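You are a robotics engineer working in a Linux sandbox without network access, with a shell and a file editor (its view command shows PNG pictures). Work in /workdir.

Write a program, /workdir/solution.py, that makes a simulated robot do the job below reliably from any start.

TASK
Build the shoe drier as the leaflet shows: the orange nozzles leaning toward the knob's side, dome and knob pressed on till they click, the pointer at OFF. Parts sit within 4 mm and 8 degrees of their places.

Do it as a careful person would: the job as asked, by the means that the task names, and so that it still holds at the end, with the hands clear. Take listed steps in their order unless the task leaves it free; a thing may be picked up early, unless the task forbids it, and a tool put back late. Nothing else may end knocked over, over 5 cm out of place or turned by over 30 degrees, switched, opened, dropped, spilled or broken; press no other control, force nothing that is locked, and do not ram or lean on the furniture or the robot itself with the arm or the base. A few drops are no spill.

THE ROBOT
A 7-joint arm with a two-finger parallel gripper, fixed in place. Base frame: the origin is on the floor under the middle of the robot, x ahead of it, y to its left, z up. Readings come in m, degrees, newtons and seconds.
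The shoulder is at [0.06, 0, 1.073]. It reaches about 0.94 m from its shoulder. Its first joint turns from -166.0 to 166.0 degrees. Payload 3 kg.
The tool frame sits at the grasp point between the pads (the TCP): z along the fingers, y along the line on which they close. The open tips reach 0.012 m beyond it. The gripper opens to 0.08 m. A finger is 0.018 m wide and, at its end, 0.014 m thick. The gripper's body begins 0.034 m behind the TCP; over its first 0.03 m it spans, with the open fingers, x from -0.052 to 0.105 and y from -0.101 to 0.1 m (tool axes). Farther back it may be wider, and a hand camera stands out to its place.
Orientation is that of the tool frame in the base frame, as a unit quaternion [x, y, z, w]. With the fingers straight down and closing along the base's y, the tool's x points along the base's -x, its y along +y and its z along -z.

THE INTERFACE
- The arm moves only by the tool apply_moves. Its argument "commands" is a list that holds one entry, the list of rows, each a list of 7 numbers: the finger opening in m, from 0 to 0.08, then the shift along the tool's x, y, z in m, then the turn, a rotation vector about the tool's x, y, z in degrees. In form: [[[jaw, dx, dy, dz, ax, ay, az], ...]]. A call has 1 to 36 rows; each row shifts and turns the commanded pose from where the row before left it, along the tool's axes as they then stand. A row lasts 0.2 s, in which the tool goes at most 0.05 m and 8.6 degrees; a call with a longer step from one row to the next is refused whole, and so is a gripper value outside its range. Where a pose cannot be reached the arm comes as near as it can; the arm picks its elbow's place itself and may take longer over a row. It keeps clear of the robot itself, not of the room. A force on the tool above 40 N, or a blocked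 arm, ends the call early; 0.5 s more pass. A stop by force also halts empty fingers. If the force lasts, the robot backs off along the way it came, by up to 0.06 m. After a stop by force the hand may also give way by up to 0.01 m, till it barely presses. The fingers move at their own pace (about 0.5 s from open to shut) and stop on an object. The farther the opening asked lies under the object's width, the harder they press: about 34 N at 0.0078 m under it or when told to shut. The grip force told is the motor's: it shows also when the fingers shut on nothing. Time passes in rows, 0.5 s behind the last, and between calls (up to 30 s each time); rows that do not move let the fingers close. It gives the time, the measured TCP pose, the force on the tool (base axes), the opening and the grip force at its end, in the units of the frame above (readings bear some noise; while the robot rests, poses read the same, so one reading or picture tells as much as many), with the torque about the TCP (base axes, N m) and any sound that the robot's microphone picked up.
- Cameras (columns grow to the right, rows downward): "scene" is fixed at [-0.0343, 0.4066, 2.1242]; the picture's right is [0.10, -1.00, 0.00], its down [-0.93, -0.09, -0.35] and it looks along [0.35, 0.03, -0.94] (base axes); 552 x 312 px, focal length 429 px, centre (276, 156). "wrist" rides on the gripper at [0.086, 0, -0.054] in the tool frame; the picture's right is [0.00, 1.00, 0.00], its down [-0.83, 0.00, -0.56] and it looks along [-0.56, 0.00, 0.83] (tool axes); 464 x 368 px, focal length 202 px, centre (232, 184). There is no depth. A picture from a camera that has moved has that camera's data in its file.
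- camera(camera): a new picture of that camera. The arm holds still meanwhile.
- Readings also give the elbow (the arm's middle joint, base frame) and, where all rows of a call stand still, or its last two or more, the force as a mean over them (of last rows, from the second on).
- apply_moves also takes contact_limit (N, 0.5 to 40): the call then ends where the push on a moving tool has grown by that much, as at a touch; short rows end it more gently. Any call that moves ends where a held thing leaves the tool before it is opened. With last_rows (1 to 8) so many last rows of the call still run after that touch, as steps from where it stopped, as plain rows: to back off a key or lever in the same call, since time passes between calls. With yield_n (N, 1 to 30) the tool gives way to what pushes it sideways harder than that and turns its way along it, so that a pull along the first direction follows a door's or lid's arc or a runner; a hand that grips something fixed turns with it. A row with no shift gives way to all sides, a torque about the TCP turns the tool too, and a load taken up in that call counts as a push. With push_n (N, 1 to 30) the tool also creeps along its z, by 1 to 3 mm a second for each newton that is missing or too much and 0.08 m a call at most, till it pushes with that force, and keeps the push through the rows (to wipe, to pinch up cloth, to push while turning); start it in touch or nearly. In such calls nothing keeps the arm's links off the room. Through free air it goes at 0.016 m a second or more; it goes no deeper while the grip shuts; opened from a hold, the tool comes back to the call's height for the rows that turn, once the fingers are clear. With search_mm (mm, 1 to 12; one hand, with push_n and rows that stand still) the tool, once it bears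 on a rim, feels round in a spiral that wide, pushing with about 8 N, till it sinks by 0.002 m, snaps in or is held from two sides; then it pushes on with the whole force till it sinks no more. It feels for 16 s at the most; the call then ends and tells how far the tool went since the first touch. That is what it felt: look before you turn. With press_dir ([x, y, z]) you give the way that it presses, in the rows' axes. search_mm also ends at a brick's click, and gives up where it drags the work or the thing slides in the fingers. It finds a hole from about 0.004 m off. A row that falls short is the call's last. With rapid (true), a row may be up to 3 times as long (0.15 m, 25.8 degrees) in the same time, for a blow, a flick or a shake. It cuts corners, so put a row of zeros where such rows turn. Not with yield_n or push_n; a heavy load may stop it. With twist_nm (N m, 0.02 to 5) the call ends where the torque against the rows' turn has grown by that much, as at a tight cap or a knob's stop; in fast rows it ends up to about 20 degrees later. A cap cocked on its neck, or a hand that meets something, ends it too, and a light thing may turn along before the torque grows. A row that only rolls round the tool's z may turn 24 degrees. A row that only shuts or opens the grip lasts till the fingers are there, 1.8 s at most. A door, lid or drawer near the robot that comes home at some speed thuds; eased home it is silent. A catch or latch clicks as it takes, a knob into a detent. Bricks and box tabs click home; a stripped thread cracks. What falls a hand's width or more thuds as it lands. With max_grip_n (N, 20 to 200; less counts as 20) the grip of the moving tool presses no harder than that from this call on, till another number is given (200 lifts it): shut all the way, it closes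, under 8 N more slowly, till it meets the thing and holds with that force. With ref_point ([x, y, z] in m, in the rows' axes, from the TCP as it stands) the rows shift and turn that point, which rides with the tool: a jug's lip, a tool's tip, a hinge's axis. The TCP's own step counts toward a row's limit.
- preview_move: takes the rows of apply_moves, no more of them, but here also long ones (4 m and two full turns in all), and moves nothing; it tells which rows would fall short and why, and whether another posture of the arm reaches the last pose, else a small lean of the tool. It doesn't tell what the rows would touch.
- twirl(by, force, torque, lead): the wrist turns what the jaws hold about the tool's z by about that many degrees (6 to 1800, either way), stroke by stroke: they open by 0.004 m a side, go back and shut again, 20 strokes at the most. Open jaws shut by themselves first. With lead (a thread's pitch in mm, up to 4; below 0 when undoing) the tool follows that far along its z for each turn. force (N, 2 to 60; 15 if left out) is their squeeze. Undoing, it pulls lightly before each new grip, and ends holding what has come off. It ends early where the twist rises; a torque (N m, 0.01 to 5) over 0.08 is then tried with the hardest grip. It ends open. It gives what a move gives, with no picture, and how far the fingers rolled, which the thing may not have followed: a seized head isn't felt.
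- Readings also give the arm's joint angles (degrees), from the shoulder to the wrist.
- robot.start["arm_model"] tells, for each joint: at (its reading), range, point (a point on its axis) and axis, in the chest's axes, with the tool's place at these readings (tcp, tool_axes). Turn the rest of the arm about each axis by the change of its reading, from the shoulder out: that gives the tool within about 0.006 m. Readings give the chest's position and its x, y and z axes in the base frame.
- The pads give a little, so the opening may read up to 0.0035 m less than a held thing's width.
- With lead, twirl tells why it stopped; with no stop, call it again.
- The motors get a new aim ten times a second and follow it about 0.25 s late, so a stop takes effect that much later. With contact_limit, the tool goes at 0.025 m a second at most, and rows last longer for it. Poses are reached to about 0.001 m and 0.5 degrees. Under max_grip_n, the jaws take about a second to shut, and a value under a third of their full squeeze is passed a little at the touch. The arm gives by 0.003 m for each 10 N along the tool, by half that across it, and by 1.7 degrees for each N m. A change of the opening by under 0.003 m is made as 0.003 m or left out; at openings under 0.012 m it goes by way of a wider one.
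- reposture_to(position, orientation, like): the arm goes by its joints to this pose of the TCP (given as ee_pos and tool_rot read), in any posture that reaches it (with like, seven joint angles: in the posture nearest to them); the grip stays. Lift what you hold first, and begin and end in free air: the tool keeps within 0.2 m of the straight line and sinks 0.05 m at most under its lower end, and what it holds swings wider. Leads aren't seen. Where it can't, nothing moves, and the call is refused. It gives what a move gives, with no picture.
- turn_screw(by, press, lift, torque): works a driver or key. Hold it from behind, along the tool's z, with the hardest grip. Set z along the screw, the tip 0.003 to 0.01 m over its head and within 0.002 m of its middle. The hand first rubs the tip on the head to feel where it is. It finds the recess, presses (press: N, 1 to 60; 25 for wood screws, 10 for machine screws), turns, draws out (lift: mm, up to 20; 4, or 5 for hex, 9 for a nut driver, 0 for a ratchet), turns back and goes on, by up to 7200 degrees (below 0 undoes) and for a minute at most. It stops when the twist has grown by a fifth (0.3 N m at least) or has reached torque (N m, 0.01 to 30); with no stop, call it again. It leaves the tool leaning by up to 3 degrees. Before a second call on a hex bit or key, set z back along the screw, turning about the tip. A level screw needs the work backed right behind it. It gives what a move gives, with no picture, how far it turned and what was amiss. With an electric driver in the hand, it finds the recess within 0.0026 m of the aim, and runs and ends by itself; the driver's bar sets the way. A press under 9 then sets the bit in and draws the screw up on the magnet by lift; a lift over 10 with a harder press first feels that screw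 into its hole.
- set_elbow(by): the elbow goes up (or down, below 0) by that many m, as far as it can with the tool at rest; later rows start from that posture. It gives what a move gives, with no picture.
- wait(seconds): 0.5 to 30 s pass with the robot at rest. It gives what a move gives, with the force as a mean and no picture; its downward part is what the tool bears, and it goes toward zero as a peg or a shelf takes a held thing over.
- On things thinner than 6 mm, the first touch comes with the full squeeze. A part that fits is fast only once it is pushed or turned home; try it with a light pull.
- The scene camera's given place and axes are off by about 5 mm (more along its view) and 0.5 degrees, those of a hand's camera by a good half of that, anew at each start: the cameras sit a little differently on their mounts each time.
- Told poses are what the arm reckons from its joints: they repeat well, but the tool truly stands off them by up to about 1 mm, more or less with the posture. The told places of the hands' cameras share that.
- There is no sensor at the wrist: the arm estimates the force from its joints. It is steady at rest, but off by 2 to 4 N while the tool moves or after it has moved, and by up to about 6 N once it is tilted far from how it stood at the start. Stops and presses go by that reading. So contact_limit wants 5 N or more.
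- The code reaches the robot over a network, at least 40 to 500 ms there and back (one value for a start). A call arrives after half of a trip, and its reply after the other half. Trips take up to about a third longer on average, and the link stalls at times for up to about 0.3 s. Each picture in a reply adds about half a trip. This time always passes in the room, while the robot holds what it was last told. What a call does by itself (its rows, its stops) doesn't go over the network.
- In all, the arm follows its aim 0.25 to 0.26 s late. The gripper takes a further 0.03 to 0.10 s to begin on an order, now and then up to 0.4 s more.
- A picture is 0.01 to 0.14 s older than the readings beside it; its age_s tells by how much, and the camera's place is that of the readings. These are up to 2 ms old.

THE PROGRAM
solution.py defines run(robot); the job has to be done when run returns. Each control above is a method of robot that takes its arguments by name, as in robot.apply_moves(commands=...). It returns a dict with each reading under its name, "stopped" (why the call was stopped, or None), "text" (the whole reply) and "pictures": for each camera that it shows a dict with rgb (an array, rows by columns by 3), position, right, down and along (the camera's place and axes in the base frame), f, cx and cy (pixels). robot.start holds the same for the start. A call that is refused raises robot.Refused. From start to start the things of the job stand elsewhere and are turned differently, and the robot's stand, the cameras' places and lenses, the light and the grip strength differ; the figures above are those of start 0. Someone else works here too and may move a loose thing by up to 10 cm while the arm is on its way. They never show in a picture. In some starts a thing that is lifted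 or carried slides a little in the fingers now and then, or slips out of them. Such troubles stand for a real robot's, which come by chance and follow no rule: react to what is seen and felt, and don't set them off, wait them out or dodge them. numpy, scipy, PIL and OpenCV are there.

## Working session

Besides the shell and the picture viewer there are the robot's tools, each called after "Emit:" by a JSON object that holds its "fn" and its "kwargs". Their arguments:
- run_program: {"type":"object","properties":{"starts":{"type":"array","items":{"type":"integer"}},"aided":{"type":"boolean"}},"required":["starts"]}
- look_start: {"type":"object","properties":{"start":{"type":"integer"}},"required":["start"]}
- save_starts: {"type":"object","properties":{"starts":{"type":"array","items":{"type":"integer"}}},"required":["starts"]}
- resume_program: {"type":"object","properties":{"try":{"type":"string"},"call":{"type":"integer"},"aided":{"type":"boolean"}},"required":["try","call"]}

Start 0 reads:
t: 0.0
ee_pos: [0.387, 0.1375, 1.1017]
tool_rot: [0.0, 1.0, 0.0, 0.001]
force: [0.0, 0.0, 0.0]
moment: [0.0, 0.0, 0.0]
grip_width: 0.08
gripper_force: 0.0
joint angles: [22.2, -36.2, 0.5, 148.3, 0.3, 67.8, 22.5]
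elbow: [-0.0521, -0.045, 1.3771]
chest position: [-0.0001, 0.0001, 1.0731]
chest axes: [[1.0, 0.0, 0.0], [0.0, 1.0, 0.0], [0.0, 0.0, 1.0]]
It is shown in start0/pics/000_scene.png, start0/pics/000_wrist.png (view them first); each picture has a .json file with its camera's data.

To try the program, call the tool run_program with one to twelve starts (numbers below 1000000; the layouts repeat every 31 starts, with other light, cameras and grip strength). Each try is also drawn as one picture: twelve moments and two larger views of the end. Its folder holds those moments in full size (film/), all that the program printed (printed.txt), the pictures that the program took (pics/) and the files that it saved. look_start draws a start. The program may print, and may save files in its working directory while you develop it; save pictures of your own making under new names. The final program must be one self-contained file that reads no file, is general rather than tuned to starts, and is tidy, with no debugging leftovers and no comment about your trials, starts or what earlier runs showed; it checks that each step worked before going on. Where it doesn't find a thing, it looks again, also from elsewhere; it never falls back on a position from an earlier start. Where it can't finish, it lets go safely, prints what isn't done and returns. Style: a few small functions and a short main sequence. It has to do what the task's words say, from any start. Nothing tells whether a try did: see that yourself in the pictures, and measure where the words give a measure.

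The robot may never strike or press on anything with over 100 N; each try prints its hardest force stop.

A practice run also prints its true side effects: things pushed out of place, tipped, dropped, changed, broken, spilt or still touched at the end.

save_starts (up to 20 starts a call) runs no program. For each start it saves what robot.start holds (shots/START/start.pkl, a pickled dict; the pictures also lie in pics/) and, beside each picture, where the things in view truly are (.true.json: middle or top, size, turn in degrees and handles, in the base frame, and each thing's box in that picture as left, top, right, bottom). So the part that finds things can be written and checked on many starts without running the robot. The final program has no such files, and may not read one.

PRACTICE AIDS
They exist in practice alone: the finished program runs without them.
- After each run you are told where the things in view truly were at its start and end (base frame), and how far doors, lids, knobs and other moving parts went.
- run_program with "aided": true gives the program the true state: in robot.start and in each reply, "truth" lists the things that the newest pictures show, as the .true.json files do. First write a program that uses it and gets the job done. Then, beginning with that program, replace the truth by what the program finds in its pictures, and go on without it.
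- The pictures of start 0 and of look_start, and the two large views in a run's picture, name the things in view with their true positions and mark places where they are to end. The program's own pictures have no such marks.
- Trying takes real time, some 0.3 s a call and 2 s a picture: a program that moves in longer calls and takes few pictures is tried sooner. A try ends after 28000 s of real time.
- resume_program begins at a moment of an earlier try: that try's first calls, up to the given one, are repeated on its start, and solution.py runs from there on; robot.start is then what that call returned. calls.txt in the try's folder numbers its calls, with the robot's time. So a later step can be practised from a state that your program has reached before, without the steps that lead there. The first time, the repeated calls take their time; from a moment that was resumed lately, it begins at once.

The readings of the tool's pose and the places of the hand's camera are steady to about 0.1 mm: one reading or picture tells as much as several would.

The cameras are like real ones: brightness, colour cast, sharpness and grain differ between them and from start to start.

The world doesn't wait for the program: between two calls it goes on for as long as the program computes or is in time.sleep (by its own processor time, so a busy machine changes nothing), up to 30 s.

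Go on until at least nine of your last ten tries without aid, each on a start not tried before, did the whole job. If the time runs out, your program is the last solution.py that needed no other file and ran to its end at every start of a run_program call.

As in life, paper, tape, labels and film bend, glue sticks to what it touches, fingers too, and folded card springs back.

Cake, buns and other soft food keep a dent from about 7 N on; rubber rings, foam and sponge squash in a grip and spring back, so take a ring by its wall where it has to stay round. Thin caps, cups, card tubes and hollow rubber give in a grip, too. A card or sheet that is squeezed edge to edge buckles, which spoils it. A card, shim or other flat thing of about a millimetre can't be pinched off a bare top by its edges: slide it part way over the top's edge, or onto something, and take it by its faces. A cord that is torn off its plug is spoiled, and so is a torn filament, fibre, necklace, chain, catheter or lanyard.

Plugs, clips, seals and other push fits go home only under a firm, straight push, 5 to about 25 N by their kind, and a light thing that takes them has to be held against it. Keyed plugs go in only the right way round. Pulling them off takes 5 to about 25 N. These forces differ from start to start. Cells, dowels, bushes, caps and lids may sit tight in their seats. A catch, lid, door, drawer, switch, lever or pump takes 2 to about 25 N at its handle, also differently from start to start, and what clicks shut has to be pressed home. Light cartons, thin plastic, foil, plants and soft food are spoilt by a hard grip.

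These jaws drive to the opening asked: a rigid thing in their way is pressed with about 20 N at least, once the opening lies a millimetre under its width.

```bash
cd /workdir; ls -laR . | head -50; cat start0/pics/*.json; nproc; python3 -c "import cv2, scipy, numpy; print(cv2.__version__, scipy.__version__, numpy.__version__)"
```

```text
.:
total 16
drwxr-xr-x  4 agent agent 4096 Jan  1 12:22 .
drwxr-xr-x 22 root  root  4096 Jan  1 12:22 ..
drwxr-xr-x  2 agent agent 4096 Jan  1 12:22 pics
drwxr-xr-x  3 agent agent 4096 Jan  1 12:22 start0

./pics:
total 8
drwxr-xr-x 2 agent agent 4096 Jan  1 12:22 .
drwxr-xr-x 4 agent agent 4096 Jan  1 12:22 ..

./start0:
total 12
drwxr-xr-x 3 agent agent 4096 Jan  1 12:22 .
drwxr-xr-x 4 agent agent 4096 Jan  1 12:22 ..
drwxr-xr-x 2 agent agent 4096 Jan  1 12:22 pics

./start0/pics:
total 540
drwxr-xr-x 2 agent agent   4096 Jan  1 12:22 .
drwxr-xr-x 3 agent agent   4096 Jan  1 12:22 ..
-rw-r--r-- 1 agent agent    198 Jan  1  1970 000_scene.json
-rw-r--r-- 1 agent agent 258404 Jan  1  1970 000_scene.png
-rw-r--r-- 1 agent agent    194 Jan  1  1970 000_wrist.json
-rw-r--r-- 1 agent agent 270657 Jan  1  1970 000_wrist.png
{"position": [-0.0343, 0.4066, 2.1242], "right": [0.098, -0.9952, 0.0], "down": [-0.9314, -0.0917, -0.3523], "along": [0.3506, 0.0345, -0.9359], "f": 428.6, "cx": 276.0, "cy": 156.0, "age_s": 0.034}{"position": [0.3009, 0.1379, 1.1553], "right": [-0.0012, 1.0, 0.001], "down": [0.8259, 0.0004, 0.5638], "along": [0.5638, 0.0014, -0.8259], "f": 202.1, "cx": 232.0, "cy": 184.0, "age_s": 0.033}2
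4.12.0 1.16.1 2.3.5
```

View /workdir/start0/pics/000_scene.png

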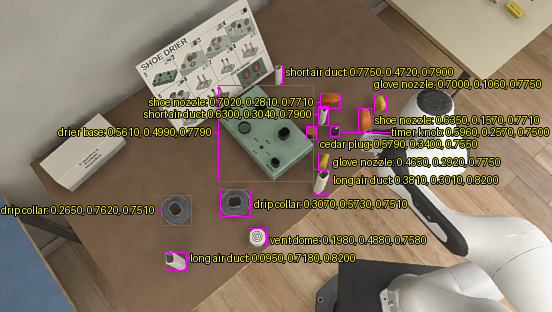

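View /workdir/start0/pics/000_wrist.png

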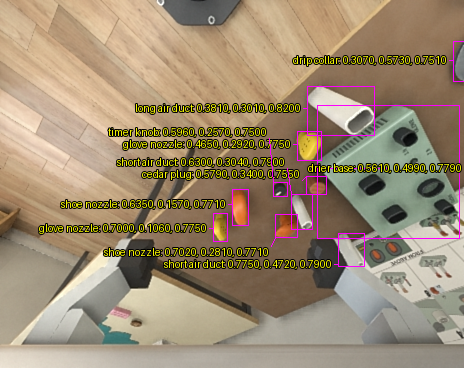

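Emit:
{"fn": "save_starts", "kwargs": {"starts": [0,1,2,3,4,5,6,7,8,9,10,11,12,13,14,15,16,17,18,19]}}

```text
shots/0: start.pkl, pics/000_scene.true.json, pics/000_wrist.true.json
shots/1: start.pkl, pics/000_scene.true.json, pics/000_wrist.true.json
shots/2: start.pkl, pics/000_scene.true.json, pics/000_wrist.true.json
shots/3: start.pkl, pics/000_scene.true.json, pics/000_wrist.true.json
shots/4: start.pkl, pics/000_scene.true.json, pics/000_wrist.true.json
shots/5: start.pkl, pics/000_scene.true.json, pics/000_wrist.true.json
shots/6: start.pkl, pics/000_scene.true.json, pics/000_wrist.true.json
shots/7: start.pkl, pics/000_scene.true.json, pics/000_wrist.true.json
shots/8: start.pkl, pics/000_scene.true.json, pics/000_wrist.true.json
shots/9: start.pkl, pics/000_scene.true.json, pics/000_wrist.true.json
shots/10: start.pkl, pics/000_scene.true.json, pics/000_wrist.true.json
shots/11: start.pkl, pics/000_scene.true.json, pics/000_wrist.true.json
shots/12: start.pkl, pics/000_scene.true.json, pics/000_wrist.true.json
shots/13: start.pkl, pics/000_scene.true.json, pics/000_wrist.true.json
shots/14: start.pkl, pics/000_scene.true.json, pics/000_wrist.true.json
shots/15: start.pkl, pics/000_scene.true.json, pics/000_wrist.true.json
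shots/16: start.pkl, pics/000_scene.true.json, pics/000_wrist.true.json
shots/17: start.pkl, pics/000_scene.true.json, pics/000_wrist.true.json
shots/18: start.pkl, pics/000_scene.true.json, pics/000_wrist.true.json
shots/19: start.pkl, pics/000_scene.true.json, pics/000_wrist.true.json
```

Emit:
{"fn": "look_start", "kwargs": {"start": 1}}

```text
t: 0.0
ee_pos: [0.0899, 0.5047, 1.071]
tool_rot: [0.0, 1.0, 0.0, 0.0]
force: [0.0, 0.0, 0.0]
moment: [0.0, 0.0, 0.0]
grip_width: 0.0801
gripper_force: 0.0
joint angles: [71.2, -7.3, 15.0, 126.8, 2.2, 60.3, 85.0]
elbow: [0.0521, 0.044, 1.3972]
chest position: [-0.0, -0.0001, 1.073]
chest axes: [[1.0, -0.0002, 0.0], [0.0002, 1.0, 0.0], [0.0, 0.0, 1.0]]
pictures: runs/002_start1/pics/000_scene.png, runs/002_start1/pics/000_wrist.png
```

```bash
cd /workdir; ls -R shots/0; cat shots/0/pics/000_scene.true.json; echo; cat shots/0/pics/000_wrist.true.json; python3 -c "
import pickle
d=pickle.load(open('shots/0/start.pkl','rb'))
for k,v in d.items():
    if k!='pictures': print(k,':',v)
print({k:{a:(b if a!='rgb' else b.shape) for a,b in v.items()} for k,v in d['pictures'].items()})
"
```

```text
shots/0:
pics
start.pkl

shots/0/pics:
000_scene.json
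000_scene.png
000_scene.true.json
000_wrist.json
000_wrist.png
000_wrist.true.json
{"time_s": 0.0, "things": [{"name": "drier base", "centre": [0.561, 0.499, 0.779], "size": [0.3, 0.18, 0.079], "yaw": -134.0, "tilt": 0, "foot_top_z": [0.74, 0.819], "box": [218, 85, 313, 181]}, {"name": "cedar plug", "centre": [0.579, 0.34, 0.755], "size": [0.035, 0.035, 0.031], "yaw": 134.0, "tilt": 0, "foot_top_z": [0.74, 0.771], "box": [306, 126, 316, 139]}, {"name": "drip collar", "centre": [0.307, 0.573, 0.751], "size": [0.09, 0.098, 0.022], "yaw": -167.0, "tilt": 0, "foot_top_z": [0.74, 0.762], "box": [220, 189, 250, 216]}, {"name": "long air duct", "centre": [0.381, 0.301, 0.82], "size": [0.026, 0.034, 0.16], "yaw": 48.0, "tilt": 0, "foot_top_z": [0.74, 0.9], "box": [313, 169, 329, 194]}, {"name": "shoe nozzle", "centre": [0.702, 0.281, 0.771], "size": [0.034, 0.064, 0.062], "yaw": -8.0, "tilt": 0, "foot_top_z": [0.74, 0.802], "box": [320, 93, 340, 108]}, {"name": "short air duct", "centre": [0.63, 0.304, 0.79], "size": [0.024, 0.018, 0.1], "yaw": -33.0, "tilt": 0, "foot_top_z": [0.74, 0.84], "box": [318, 106, 328, 125]}, {"name": "glove nozzle", "centre": [0.465, 0.292, 0.775], "size": [0.05, 0.025, 0.07], "yaw": -15.0, "tilt": 0, "foot_top_z": [0.74, 0.81], "box": [318, 153, 329, 170]}, {"name": "drip collar", "centre": [0.265, 0.762, 0.751], "size": [0.09, 0.098, 0.022], "yaw": 132.0, "tilt": 0, "foot_top_z": [0.74, 0.762], "box": [161, 195, 191, 225]}, {"name": "long air duct", "centre": [0.095, 0.718, 0.82], "size": [0.026, 0.034, 0.16], "yaw": -72.0, "tilt": 0, "foot_top_z": [0.74, 0.9], "box": [165, 252, 186, 270]}, {"name": "shoe nozzle", "centre": [0.635, 0.157, 0.771], "size": [0.034, 0.064, 0.062], "yaw": 100.0, "tilt": 0, "foot_top_z": [0.74, 0.802], "box": [358, 108, 371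, 132]}, {"name": "short air duct", "centre": [0.775, 0.472, 0.79], "size": [0.024, 0.018, 0.1], "yaw": -47.0, "tilt": 0, "foot_top_z": [0.74, 0.84], "box": [275, 65, 282, 85]}, {"name": "glove nozzle", "centre": [0.7, 0.106, 0.775], "size": [0.05, 0.025, 0.07], "yaw": 24.0, "tilt": 0, "foot_top_z": [0.74, 0.81], "box": [374, 95, 386, 113]}, {"name": "vent dome", "centre": [0.198, 0.488, 0.758], "size": [0.051, 0.051, 0.037], "yaw": 150.0, "tilt": 0, "foot_top_z": [0.74, 0.777], "box": [249, 228, 266, 247]}, {"name": "timer knob", "centre": [0.596, 0.257, 0.75], "size": [0.029, 0.029, 0.02], "yaw": -137.0, "tilt": 0, "foot_top_z": [0.74, 0.76], "box": [330, 126, 339, 136]}]}
{"time_s": 0.0, "things": [{"name": "drier base", "centre": [0.561, 0.499, 0.779], "size": [0.3, 0.18, 0.079], "yaw": -134.0, "tilt": 0, "foot_top_z": [0.74, 0.819], "box": [317, 105, 459, 238]}, {"name": "cedar plug", "centre": [0.579, 0.34, 0.755], "size": [0.035, 0.035, 0.031], "yaw": 134.0, "tilt": 0, "foot_top_z": [0.74, 0.771], "box": [306, 176, 326, 194]}, {"name": "drip collar", "centre": [0.307, 0.573, 0.751], "size": [0.09, 0.098, 0.022], "yaw": -167.0, "tilt": 0, "foot_top_z": [0.74, 0.762], "box": [453, 41, 464, 81]}, {"name": "long air duct", "centre": [0.381, 0.301, 0.82], "size": [0.026, 0.034, 0.16], "yaw": 48.0, "tilt": 0, "foot_top_z": [0.74, 0.9], "box": [307, 86, 374, 135]}, {"name": "shoe nozzle", "centre": [0.702, 0.281, 0.771], "size": [0.034, 0.064, 0.062], "yaw": -8.0, "tilt": 0, "foot_top_z": [0.74, 0.802], "box": [275, 214, 297, 237]}, {"name": "short air duct", "centre": [0.63, 0.304, 0.79], "size": [0.024, 0.018, 0.1], "yaw": -33.0, "tilt": 0, "foot_top_z": [0.74, 0.84], "box": [291, 194, 312, 229]}, {"name": "glove nozzle", "centre": [0.465, 0.292, 0.775], "size": [0.05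, 0.025, 0.07], "yaw": -15.0, "tilt": 0, "foot_top_z": [0.74, 0.81], "box": [297, 131, 321, 160]}, {"name": "drip collar", "centre": [0.265, 0.762, 0.751], "size": [0.09, 0.098, 0.022], "yaw": 132.0, "tilt": 0, "foot_top_z": [0.74, 0.762]}, {"name": "long air duct", "centre": [0.095, 0.718, 0.82], "size": [0.026, 0.034, 0.16], "yaw": -72.0, "tilt": 0, "foot_top_z": [0.74, 0.9]}, {"name": "shoe nozzle", "centre": [0.635, 0.157, 0.771], "size": [0.034, 0.064, 0.062], "yaw": 100.0, "tilt": 0, "foot_top_z": [0.74, 0.802], "box": [232, 189, 248, 225]}, {"name": "short air duct", "centre": [0.775, 0.472, 0.79], "size": [0.024, 0.018, 0.1], "yaw": -47.0, "tilt": 0, "foot_top_z": [0.74, 0.84], "box": [338, 233, 364, 266]}, {"name": "glove nozzle", "centre": [0.7, 0.106, 0.775], "size": [0.05, 0.025, 0.07], "yaw": 24.0, "tilt": 0, "foot_top_z": [0.74, 0.81], "box": [213, 213, 227, 241]}, {"name": "vent dome", "centre": [0.198, 0.488, 0.758], "size": [0.051, 0.051, 0.037], "yaw": 150.0, "tilt": 0, "foot_top_z": [0.74, 0.777]}, {"name": "timer knob", "centre": [0.596, 0.257, 0.75], "size": [0.029, 0.029, 0.02], "yaw": -137.0, "tilt": 0, "foot_top_z": [0.74, 0.76], "box": [273, 182, 287, 196]}]}stopped : None
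text : t: 0.0
ee_pos: [0.387, 0.1375, 1.1017]
tool_rot: [0.0, 1.0, 0.0, 0.001]
force: [0.0, 0.0, 0.0]
moment: [0.0, 0.0, 0.0]
grip_width: 0.08
gripper_force: 0.0
joint angles: [22.2, -36.2, 0.5, 148.3, 0.3, 67.8, 22.5]
elbow: [-0.0521, -0.045, 1.3771]
chest position: [-0.0001, 0.0001, 1.0731]
chest axes: [[1.0, 0.0, 0.0], [0.0, 1.0, 0.0], [0.0, 0.0, 1.0]]
t : 0.0
ee_pos : [0.387, 0.1375, 1.1017]
tool_rot : [0.0, 1.0, 0.0, 0.001]
force : [0.0, 0.0, 0.0]
moment : [0.0, 0.0, 0.0]
grip_width : 0.08
gripper_force : 0.0
joint angles : [22.2, -36.2, 0.5, 148.3, 0.3, 67.8, 22.5]
elbow : [-0.0521, -0.045, 1.3771]
chest position : [-0.0001, 0.0001, 1.0731]
chest axes : [[1.0, 0.0, 0.0], [0.0, 1.0, 0.0], [0.0, 0.0, 1.0]]
arm_model : {'at': [22.22, -36.25, 0.5, 148.34, 0.31, 67.84, 22.48], 'range': [[-164.0, 164.0], [-99.0, 99.0], [-164.0, 164.0], [6.0, 174.0], [-164.0, 164.0], [-33.0, 179.0], [-209.0, 119.0]], 'point': [[0.06, 0.0, 0.0], [0.06, 0.0, 0.0], [-0.113, -0.0707, 0.2548], [-0.0517, -0.0448, 0.3036], [0.3056, 0.1036, 0.2357], [0.3056, 0.1036, 0.2357], [0.387, 0.1373, 0.1288]], 'axis': [[0.0, 0.0, 1.0], [-0.3781, 0.9258, 0.0], [-0.5474, -0.2236, 0.8065], [-0.3846, 0.9231, -0.0051], [0.8561, 0.3546, -0.3761], [-0.3827, 0.9239, -0.0001], [0.0013, 0.0004, -1.0]], 'slides': [False, False, False, False, False, False, False], 'tcp': [0.3871, 0.1374, 0.0288], 'tool_axes': [[-1.0, -0.0004, -0.0013], [-0.0004, 1.0, 0.0004], [0.0013, 0.0004, -1.0]]}
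{'scene': {'position': array([-0.0343,  0.4066,  2.1242]), 'right': array([ 0.098 , -0.9952,  0.    ]), 'down': array([-0.9314, -0.0917, -0.3523]), 'along': array([ 0.3506,  0.0345, -0.9359]), 'f': 428.6, 'cx': 276.0, 'cy': 156.0, 'age_s': 0.034, 'rgb': (312, 552, 3)}, 'wrist': {'position': array([0.3009, 0.1379, 1.1553]), 'right': array([-0.0012,  1.    ,  0.001 ]), 'down': array([8.259e-01, 4.000e-04, 5.638e-01]), 'along': array([ 0.5638,  0.0014, -0.8259]), 'f': 202.1, 'cx': 232.0, 'cy': 184.0, 'age_s': 0.033, 'rgb': (368, 464, 3)}}
```

View /workdir/runs/002_start1/pics/000_scene.png

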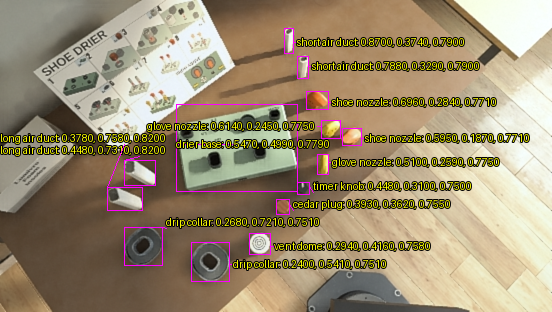

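View /workdir/runs/002_start1/pics/000_wrist.png

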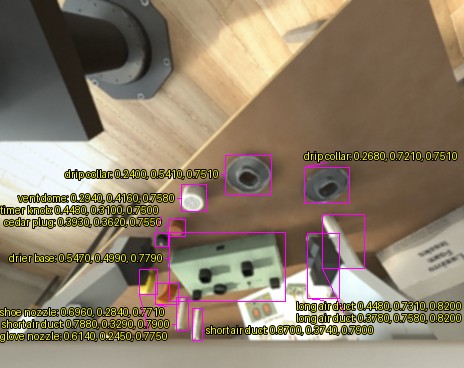

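Emit:
{"fn": "save_starts", "kwargs": {"starts": [20,21,22,23,24,25,26,27,28,29,30]}}

```text
shots/20: start.pkl, pics/000_scene.true.json, pics/000_wrist.true.json
shots/21: start.pkl, pics/000_scene.true.json, pics/000_wrist.true.json
shots/22: start.pkl, pics/000_scene.true.json, pics/000_wrist.true.json
shots/23: start.pkl, pics/000_scene.true.json, pics/000_wrist.true.json
shots/24: start.pkl, pics/000_scene.true.json, pics/000_wrist.true.json
shots/25: start.pkl, pics/000_scene.true.json, pics/000_wrist.true.json
shots/26: start.pkl, pics/000_scene.true.json, pics/000_wrist.true.json
shots/27: start.pkl, pics/000_scene.true.json, pics/000_wrist.true.json
shots/28: start.pkl, pics/000_scene.true.json, pics/000_wrist.true.json
shots/29: start.pkl, pics/000_scene.true.json, pics/000_wrist.true.json
shots/30: start.pkl, pics/000_scene.true.json, pics/000_wrist.true.json
```

```bash
cd /workdir; mkdir -p v; cat > mont.py <<'E'
import pickle,cv2,numpy as np,sys
def load(s): return pickle.load(open(f'shots/{s}/start.pkl','rb'))
for g in range(3):
    ims=[]
    for s in range(g*12,min(31,g*12+12)):
        im=load(s)['pictures']['scene']['rgb'].copy()
        cv2.putText(im,str(s),(5,20),0,0.7,(255,0,0),2)
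        ims.append(im)
    while len(ims)<12: ims.append(ims[0]*0)
    M=np.vstack([np.hstack(ims[i*3:i*3+3]) for i in range(4)])
    cv2.imwrite(f'v/m{g}.png',M[...,::-1])
E
python3 mont.py; python3 - <<'E'
import pickle,json,numpy as np
for s in range(31):
    d=pickle.load(open(f'/workdir/shots/{s}/start.pkl','rb'))
    t=json.load(open(f'/workdir/shots/{s}/pics/000_scene.true.json'))['things']
    b=[x for x in t if x['name']=='drier base'][0]
    c=d['pictures']['scene']
    print(s,len(t),d['ee_pos'],d['chest position'] if 'chest position' in d else '',b['centre'],b['yaw'],b['size'],b['foot_top_z'],c['position'],c['f'],d['pictures']['wrist']['f'])
E
```

```text
0 14 [0.387, 0.1375, 1.1017] [-0.0001, 0.0001, 1.0731] [0.561, 0.499, 0.779] -134.0 [0.3, 0.18, 0.079] [0.74, 0.819] [-0.0343  0.4066  2.1242] 428.6 202.1
1 14 [0.0899, 0.5047, 1.071] [-0.0, -0.0001, 1.073] [0.547, 0.499, 0.779] 106.0 [0.3, 0.18, 0.079] [0.74, 0.819] [0.2595 0.3781 1.8148] 393.7 202.1
2 14 [0.1873, 0.3584, 1.0657] [0.0, 0.0001, 1.0732] [0.493, 0.55, 0.779] 57.0 [0.3, 0.18, 0.079] [0.74, 0.819] [0.139  0.5972 1.7776] 328.5 202.1
3 14 [0.1702, 0.3733, 1.0857] [-0.0002, -0.0, 1.073] [0.452, 0.515, 0.779] 130.0 [0.3, 0.18, 0.079] [0.74, 0.819] [0.0559 0.5391 1.8321] 261.2 202.1
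4 14 [0.0927, 0.3656, 1.0784] [-0.0, -0.0001, 1.0729] [0.456, 0.499, 0.779] -134.0 [0.3, 0.18, 0.079] [0.74, 0.819] [0.3031 0.3447 1.8471] 317.9 202.1
5 14 [0.1247, 0.3799, 1.0991] [0.0001, -0.0002, 1.073] [0.204, 0.603, 0.779] 0.0 [0.3, 0.18, 0.079] [0.74, 0.819] [0.2372 0.3317 1.8294] 299.6 202.1
6 14 [0.4396, 0.2058, 1.0196] [0.0, -0.0001, 1.073] [0.594, 0.447, 0.779] 33.0 [0.3, 0.18, 0.079] [0.74, 0.819] [0.1471 0.5476 1.8368] 254.3 202.1
7 14 [0.4545, 0.0169, 1.0036] [-0.0, -0.0, 1.0731] [0.474, 0.423, 0.779] -38.0 [0.3, 0.18, 0.079] [0.74, 0.819] [0.0834 0.1365 1.7947] 350.5 202.1
8 14 [0.3919, 0.2384, 1.0075] [-0.0002, 0.0001, 1.0731] [0.477, 0.448, 0.779] -34.0 [0.3, 0.18, 0.079] [0.74, 0.819] [0.379  0.2055 1.8422] 241.6 202.1
9 14 [0.4983, 0.069, 1.0301] [0.0001, 0.0001, 1.0731] [0.428, 0.435, 0.779] -37.0 [0.3, 0.18, 0.079] [0.74, 0.819] [0.081  0.5147 1.8353] 256.7 202.1
10 14 [0.3967, 0.2795, 1.0528] [-0.0, -0.0002, 1.073] [0.502, 0.481, 0.779] 116.0 [0.3, 0.18, 0.079] [0.74, 0.819] [0.1733 0.2631 2.1971] 428.6 202.1
11 14 [0.2169, 0.4259, 1.0269] [-0.0001, 0.0, 1.0731] [0.534, 0.385, 0.779] -44.0 [0.3, 0.18, 0.079] [0.74, 0.819] [ 0.5671 -0.3274  1.6389] 314.4 202.1
12 14 [0.511, 0.0545, 1.0496] [0.0, -0.0001, 1.073] [0.496, 0.525, 0.779] -44.0 [0.3, 0.18, 0.079] [0.74, 0.819] [0.0051 0.4316 2.1673] 428.6 202.1
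13 14 [0.1382, 0.3979, 1.092] [-0.0001, -0.0001, 1.0731] [0.553, 0.526, 0.779] 33.0 [0.3, 0.18, 0.079] [0.74, 0.819] [0.3033 0.1835 1.7695] 310.0 202.1
14 14 [0.3693, 0.3149, 1.0962] [-0.0, -0.0001, 1.073] [0.447, 0.503, 0.779] -44.0 [0.3, 0.18, 0.079] [0.74, 0.819] [0.1529 0.1291 2.1252] 428.6 202.1
15 14 [0.3984, 0.277, 1.0584] [-0.0002, 0.0001, 1.073] [0.234, 0.574, 0.779] -3.0 [0.3, 0.18, 0.079] [0.74, 0.819] [0.491  0.2944 1.804 ] 287.6 202.1
16 14 [0.0318, 0.4618, 1.0854] [0.0002, 0.0002, 1.0732] [0.32, 0.506, 0.779] 132.0 [0.3, 0.18, 0.079] [0.74, 0.819] [0.1797 0.1372 1.849 ] 302.1 202.1
17 14 [0.2497, 0.3862, 1.0779] [0.0, -0.0001, 1.073] [0.387, 0.516, 0.779] -48.0 [0.3, 0.18, 0.079] [0.74, 0.819] [-0.0378  0.3661  2.2151] 428.6 202.1
18 14 [0.2524, 0.4746, 1.0849] [0.0002, -0.0001, 1.0729] [0.388, 0.493, 0.779] -45.0 [0.3, 0.18, 0.079] [0.74, 0.819] [0.1569 0.0876 2.1681] 428.6 202.1
19 14 [0.2118, 0.4442, 1.0177] [-0.0001, -0.0001, 1.0731] [0.518, 0.493, 0.779] 136.0 [0.3, 0.18, 0.079] [0.74, 0.819] [0.1361 0.4221 2.1501] 428.6 202.1
20 14 [0.3645, 0.3204, 1.0829] [-0.0002, 0.0, 1.0731] [0.503, 0.441, 0.779] 37.0 [0.3, 0.18, 0.079] [0.74, 0.819] [0.329  0.2707 1.9049] 395.9 202.1
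21 14 [0.4329, 0.219, 1.0723] [0.0001, -0.0001, 1.0729] [0.456, 0.431, 0.779] -142.0 [0.3, 0.18, 0.079] [0.74, 0.819] [ 0.2769 -0.0411  2.1884] 416.3 202.1
22 14 [0.4011, 0.2724, 1.0035] [0.0, -0.0, 1.073] [0.535, 0.398, 0.779] -138.0 [0.3, 0.18, 0.079] [0.74, 0.819] [8.0000e-04 1.3200e-01 2.1624e+00] 428.6 202.1
23 14 [0.142, 0.4422, 1.1007] [0.0001, -0.0, 1.0729] [0.631, 0.491, 0.779] 133.0 [0.3, 0.18, 0.079] [0.74, 0.819] [0.4743 0.0792 1.7682] 245.1 202.1
24 14 [0.3789, -0.0323, 1.0546] [0.0, 0.0, 1.0729] [0.551, 0.399, 0.779] -47.0 [0.3, 0.18, 0.079] [0.74, 0.819] [0.2863 0.2326 1.9389] 327.1 202.1
25 14 [0.167, 0.3791, 1.003] [0.0, 0.0002, 1.0731] [0.469, 0.466, 0.779] 123.0 [0.3, 0.18, 0.079] [0.74, 0.819] [0.0276 0.5665 1.8105] 318.7 202.1
26 14 [0.0754, 0.4149, 1.0039] [-0.0001, -0.0001, 1.0731] [0.45, 0.408, 0.779] -45.0 [0.3, 0.18, 0.079] [0.74, 0.819] [0.5019 0.0505 1.8042] 273.0 202.1
27 14 [0.2588, 0.354, 1.0311] [0.0, 0.0, 1.0729] [0.561, 0.381, 0.779] -44.0 [0.3, 0.18, 0.079] [0.74, 0.819] [0.5442 0.1054 1.793 ] 271.0 202.1
28 14 [0.2377, -0.3697, 1.0921] [0.0001, 0.0, 1.0731] [0.667, -0.131, 0.779] -1.0 [0.3, 0.18, 0.079] [0.74, 0.819] [ 0.3802 -0.0665  1.8667] 352.6 202.1
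29 14 [0.3736, -0.0579, 1.0547] [-0.0001, 0.0002, 1.073] [0.457, 0.477, 0.779] -39.0 [0.3, 0.18, 0.079] [0.74, 0.819] [0.1237 0.4154 1.8787] 325.3 202.1
30 14 [0.4812, 0.1854, 1.0121] [0.0002, -0.0001, 1.0729] [0.371, 0.349, 0.779] -47.0 [0.3, 0.18, 0.079] [0.74, 0.819] [ 0.3338 -0.0908  2.128 ] 426.1 202.1
```

View /workdir/v/m0.png

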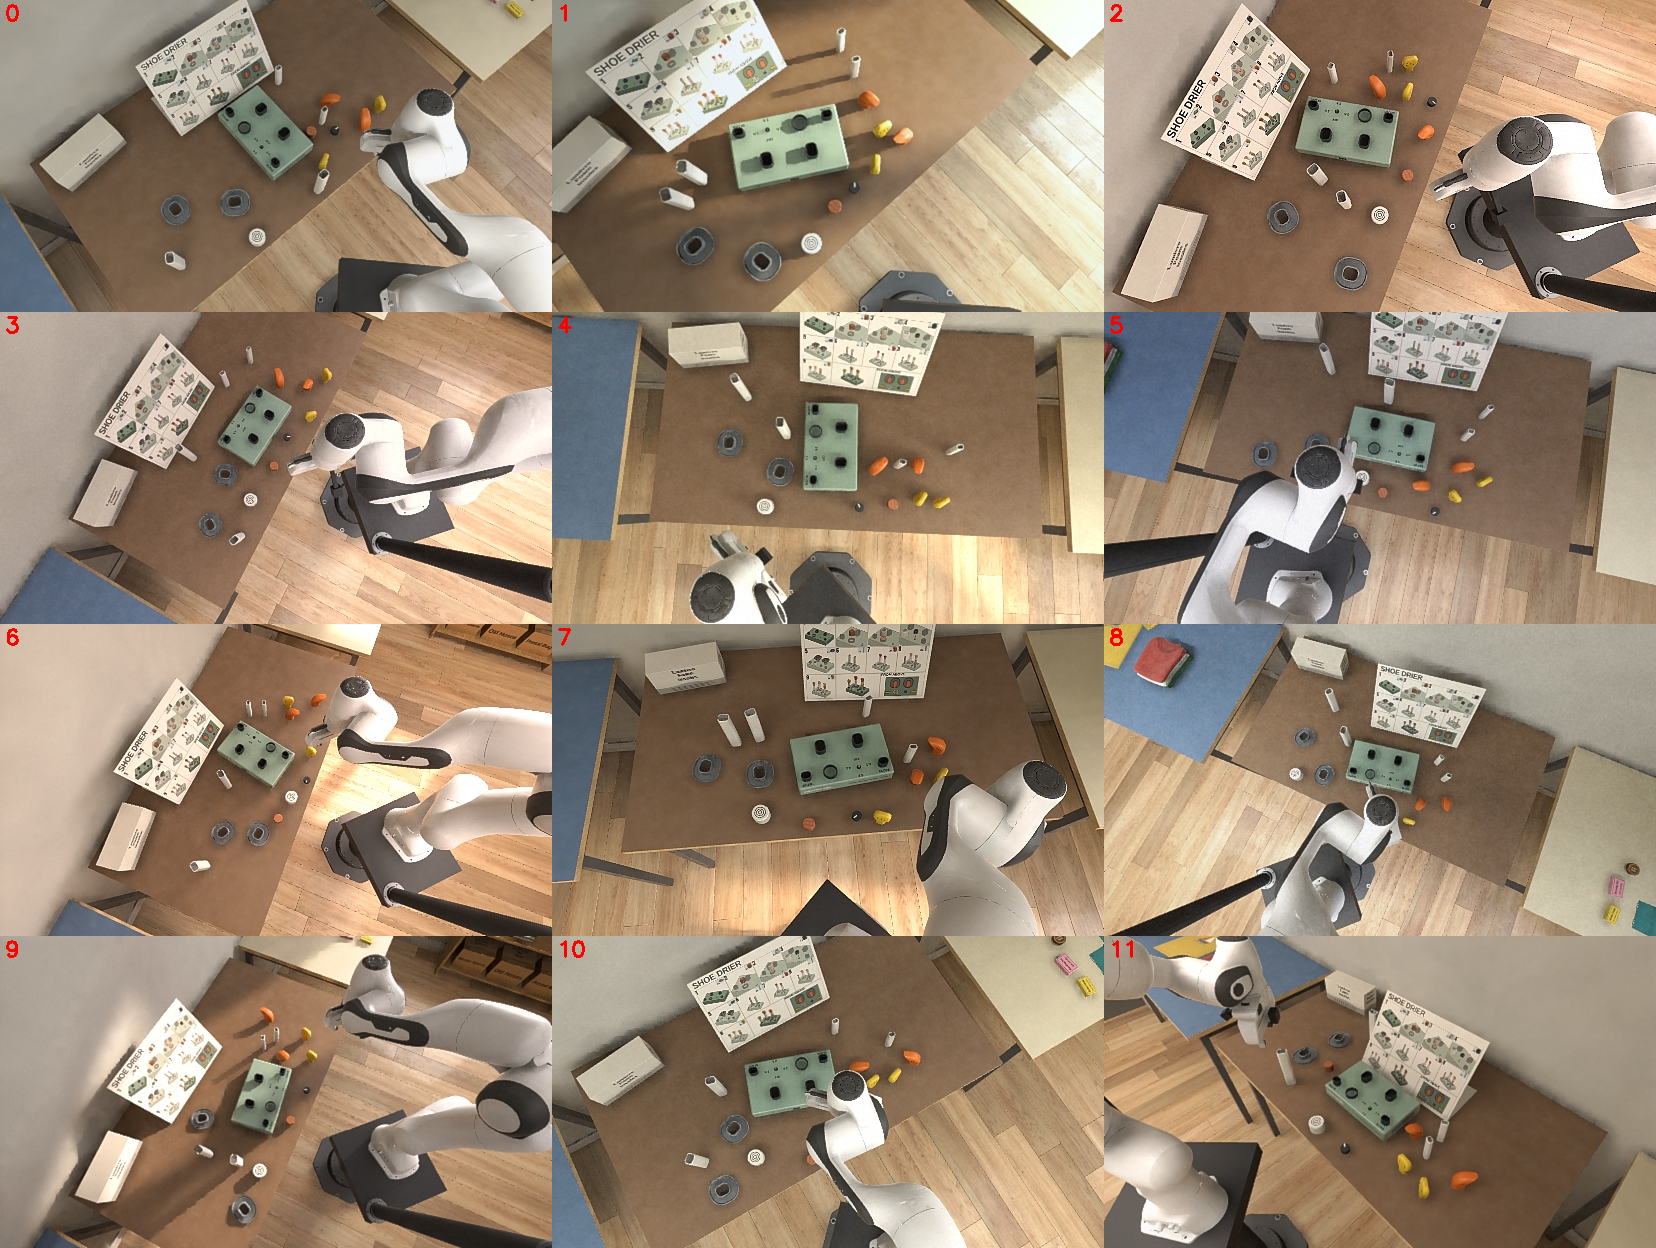

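View /workdir/v/m1.png

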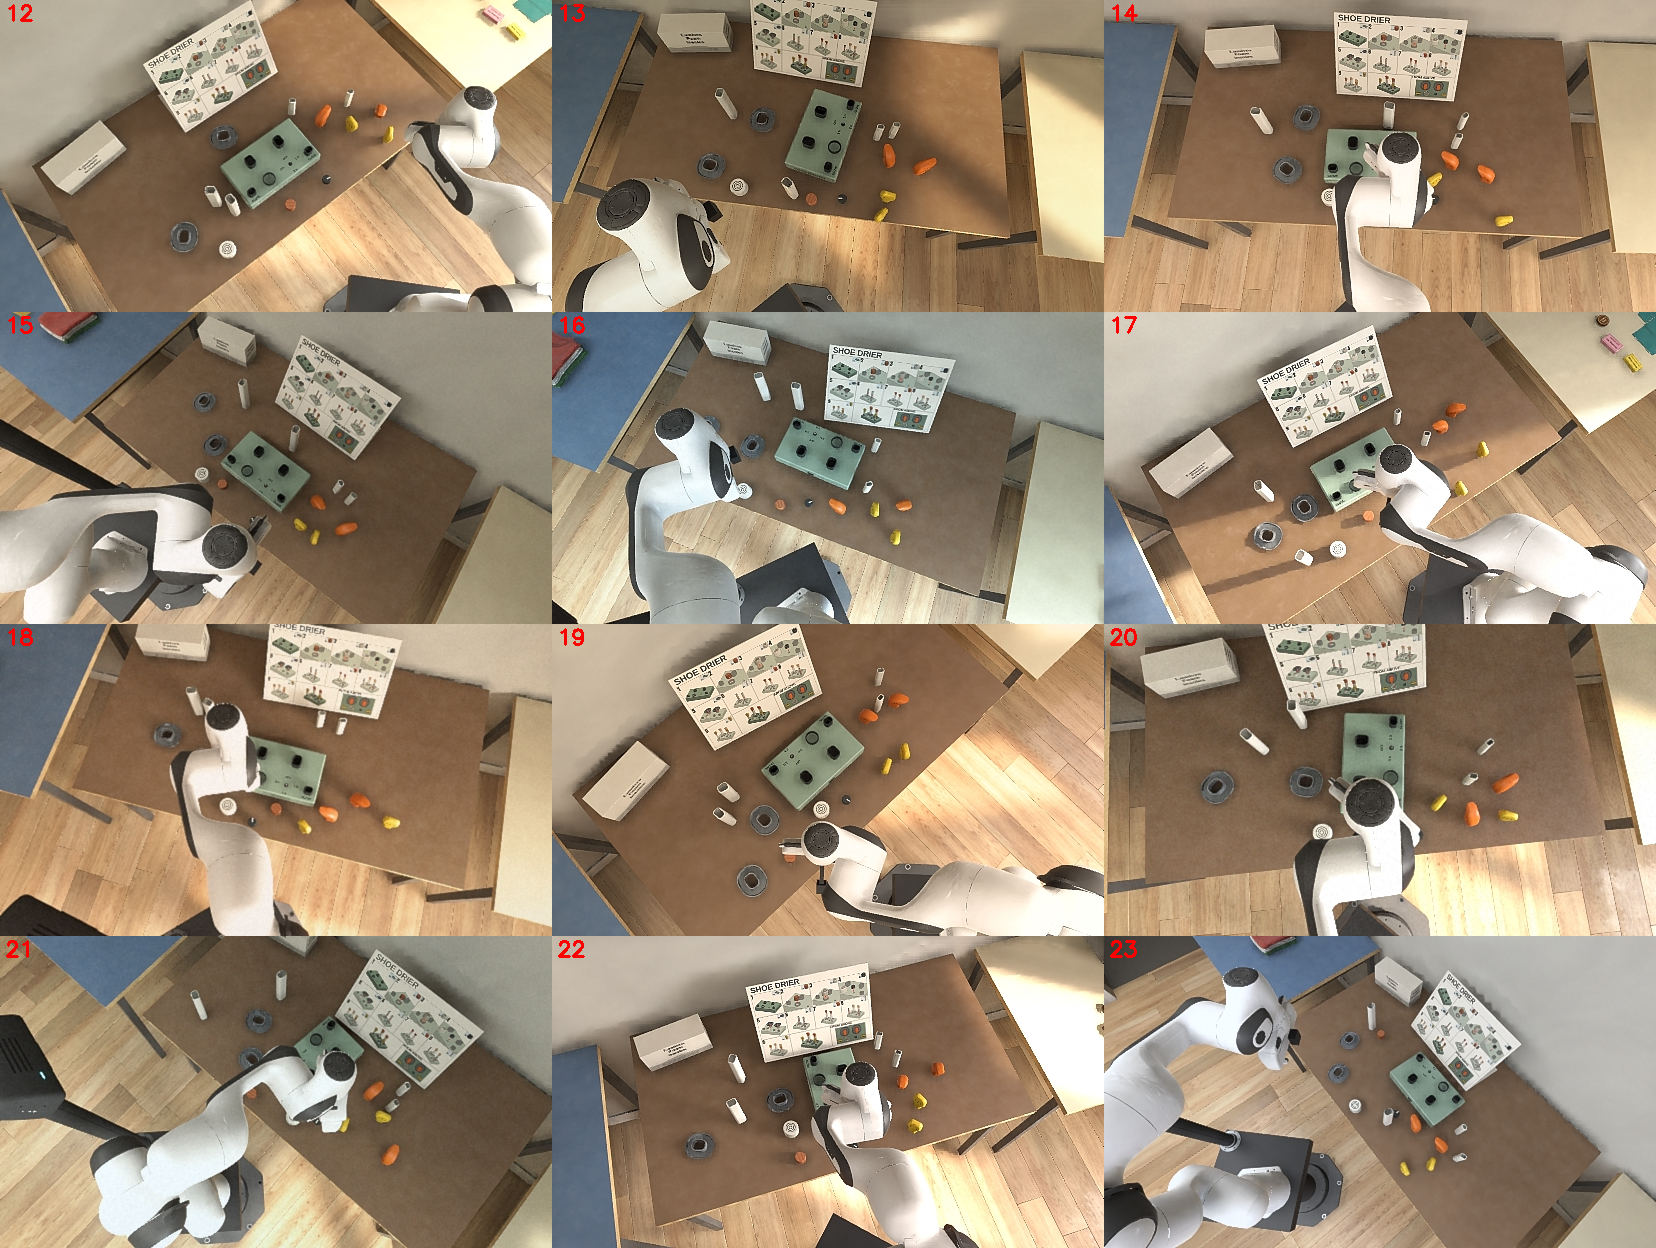

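View /workdir/v/m2.png

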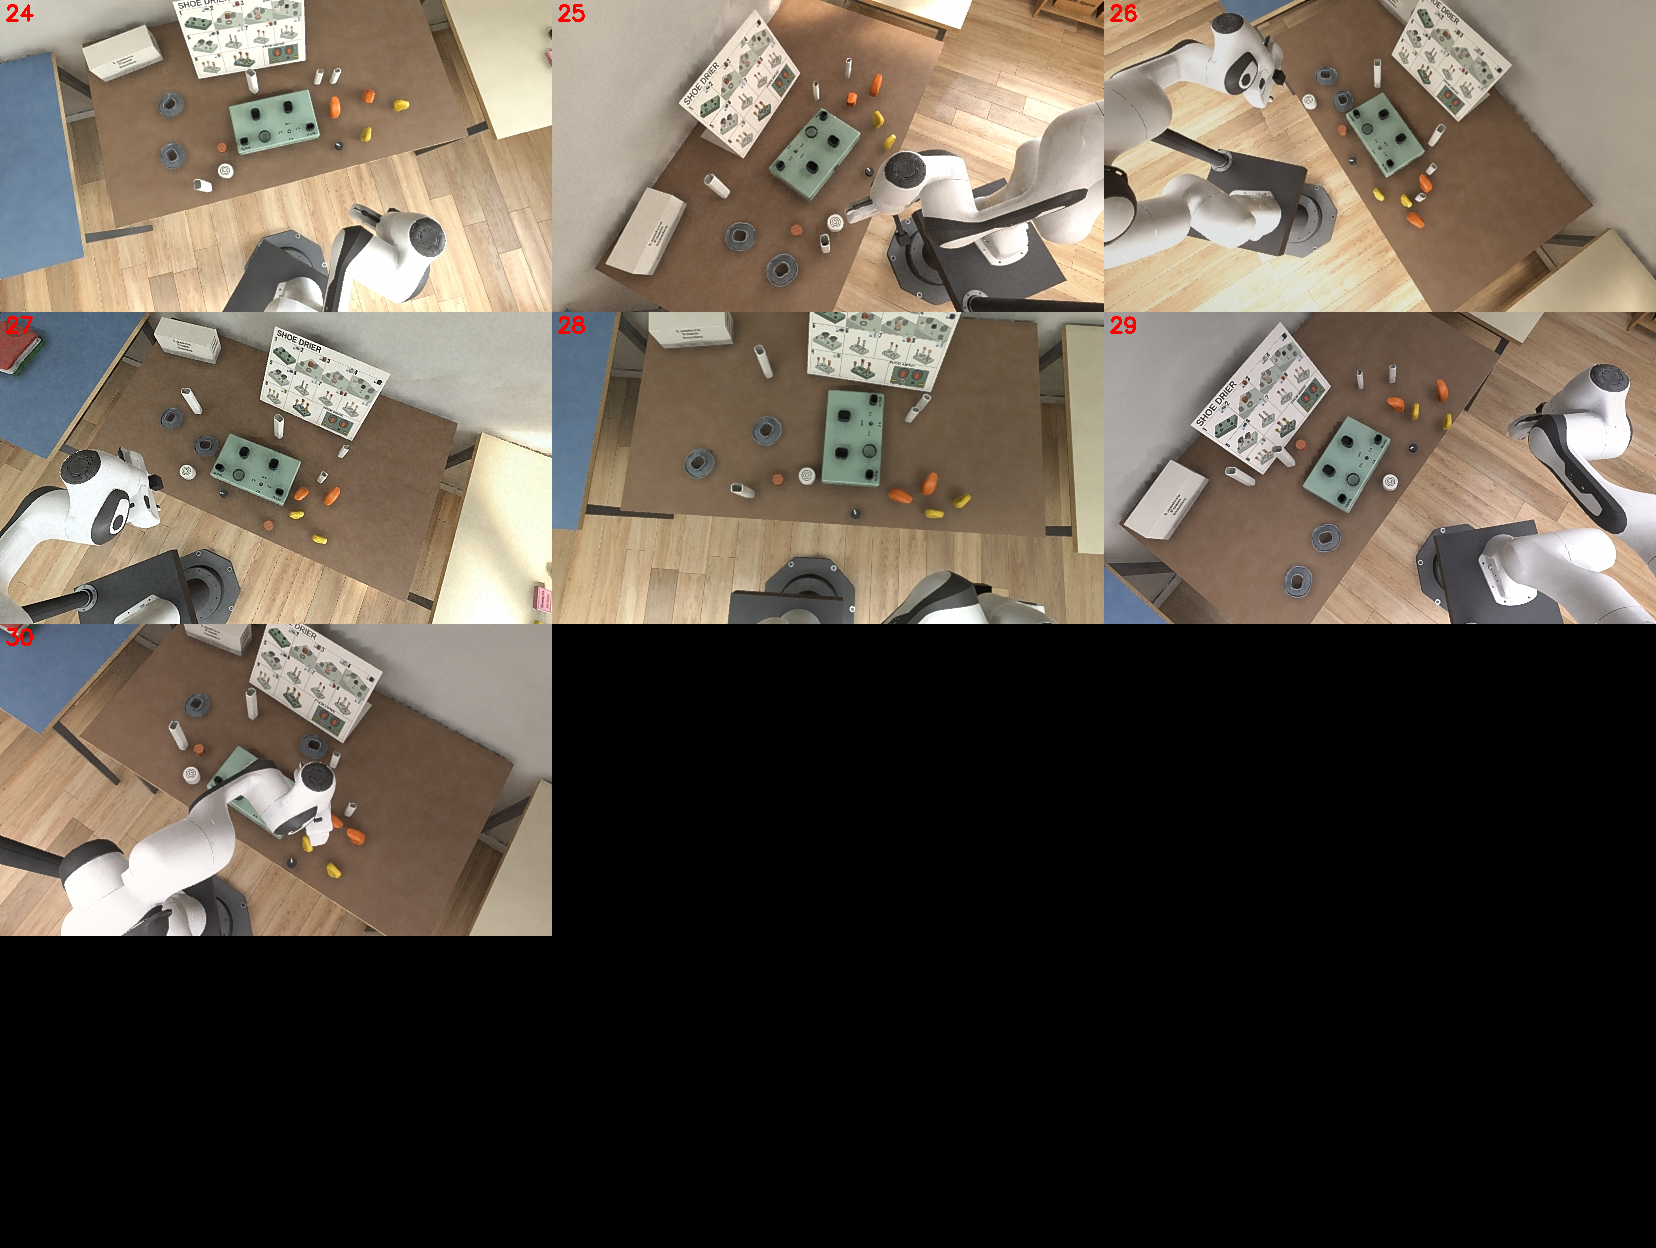

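```bash
cd /workdir; cat > util.py <<'E'
import pickle,cv2,numpy as np,json
def load(s): return pickle.load(open(f'/workdir/shots/{s}/start.pkl','rb'))
def truth(s): return json.load(open(f'/workdir/shots/{s}/pics/000_scene.true.json'))['things']
def proj(c,P):
    d=np.asarray(P,float)-np.asarray(c['position'])
    z=d@np.asarray(c['along'])
    return np.stack([c['cx']+c['f']*(d@np.asarray(c['right']))/z,c['cy']+c['f']*(d@np.asarray(c['down']))/z],-1)
def ortho(c,z,x0,x1,y0,y1,res):
    xs=np.arange(x1,x0,-res); ys=np.arange(y1,y0,-res)
    X,Y=np.meshgrid(xs,ys,indexing='ij')
    uv=proj(c,np.stack([X,Y,X*0+z],-1)).astype(np.float32)-0.5
    return cv2.remap(c['rgb'],uv[...,0],uv[...,1],cv2.INTER_CUBIC)
E
python3 - <<'E'
from util import *
ims=[]
for s in [4,12,28,24,2,5]:
    c=load(s)['pictures']['scene']
    im=ortho(c,0.74,-0.2,1.3,-0.4,1.3,0.003)
    for t in truth(s):
        p=t['centre']; cv2.circle(im,(int((1.3-p[1])/0.003),int((1.3-p[0])/0.003)),2,(255,0,0),-1)
    cv2.circle(im,(int(1.3/.003),int((1.3-0.06)/.003)),5,(0,0,255),-1)
    cv2.circle(im,(int(1.3/.003),int((1.3-0.06)/.003)),int(.8/.003),(0,0,255),1)
    ims.append(im)
cv2.imwrite('v/a.png',np.vstack([np.hstack(ims[:3]),np.hstack(ims[3:])])[...,::-1])
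import collections
R=collections.defaultdict(list)
for s in range(31):
    for t in truth(s):
        R[t['name']].append((np.hypot(t['centre'][0]-.06,t['centre'][1]),np.degrees(np.arctan2(t['centre'][1],t['centre'][0]-.06)),*t['size'],t['tilt']))
for k,v in R.items():
    v=np.array(v); print(k,v.min(0).round(3),v.max(0).round(3))
E
```

```text
drier base [  0.467 -12.179   0.3     0.18    0.079   0.   ] [ 0.753 76.569  0.3    0.18   0.079  0.   ]
cedar plug [ 0.365 12.171  0.035  0.035  0.031  0.   ] [8.2300e-01 8.3367e+01 3.5000e-02 3.5000e-02 3.1000e-02 0.0000e+00]
drip collar [ 0.486 13.775  0.09   0.098  0.022  0.   ] [8.78000e-01 1.23161e+02 9.00000e-02 9.80000e-02 2.20000e-02 0.00000e+00]
long air duct [ 0.44  11.457  0.026  0.034  0.16   0.   ] [9.1900e-01 9.9306e+01 2.6000e-02 3.4000e-02 1.6000e-01 0.0000e+00]
shoe nozzle [ 3.7300e-01 -3.8497e+01  3.4000e-02  6.4000e-02  6.2000e-02  0.0000e+00] [8.030e-01 5.786e+01 3.400e-02 6.400e-02 6.200e-02 0.000e+00]
short air duct [ 4.7000e-01 -2.5269e+01  2.4000e-02  1.8000e-02  1.0000e-01  0.0000e+00] [8.9900e-01 5.9014e+01 2.4000e-02 1.8000e-02 1.0000e-01 0.0000e+00]
glove nozzle [ 3.6300e-01 -4.8106e+01  5.0000e-02  2.5000e-02  7.0000e-02  0.0000e+00] [7.8200e-01 5.0253e+01 5.0000e-02 2.5000e-02 7.0000e-02 0.0000e+00]
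vent dome [0.383 0.961 0.051 0.051 0.037 0.   ] [6.3400e-01 9.6723e+01 5.1000e-02 5.1000e-02 3.7000e-02 0.0000e+00]
timer knob [ 3.5300e-01 -2.2631e+01  2.9000e-02  2.9000e-02  2.0000e-02  0.0000e+00] [5.9400e-01 6.7974e+01 2.9000e-02 2.9000e-02 2.0000e-02 0.0000e+00]
```

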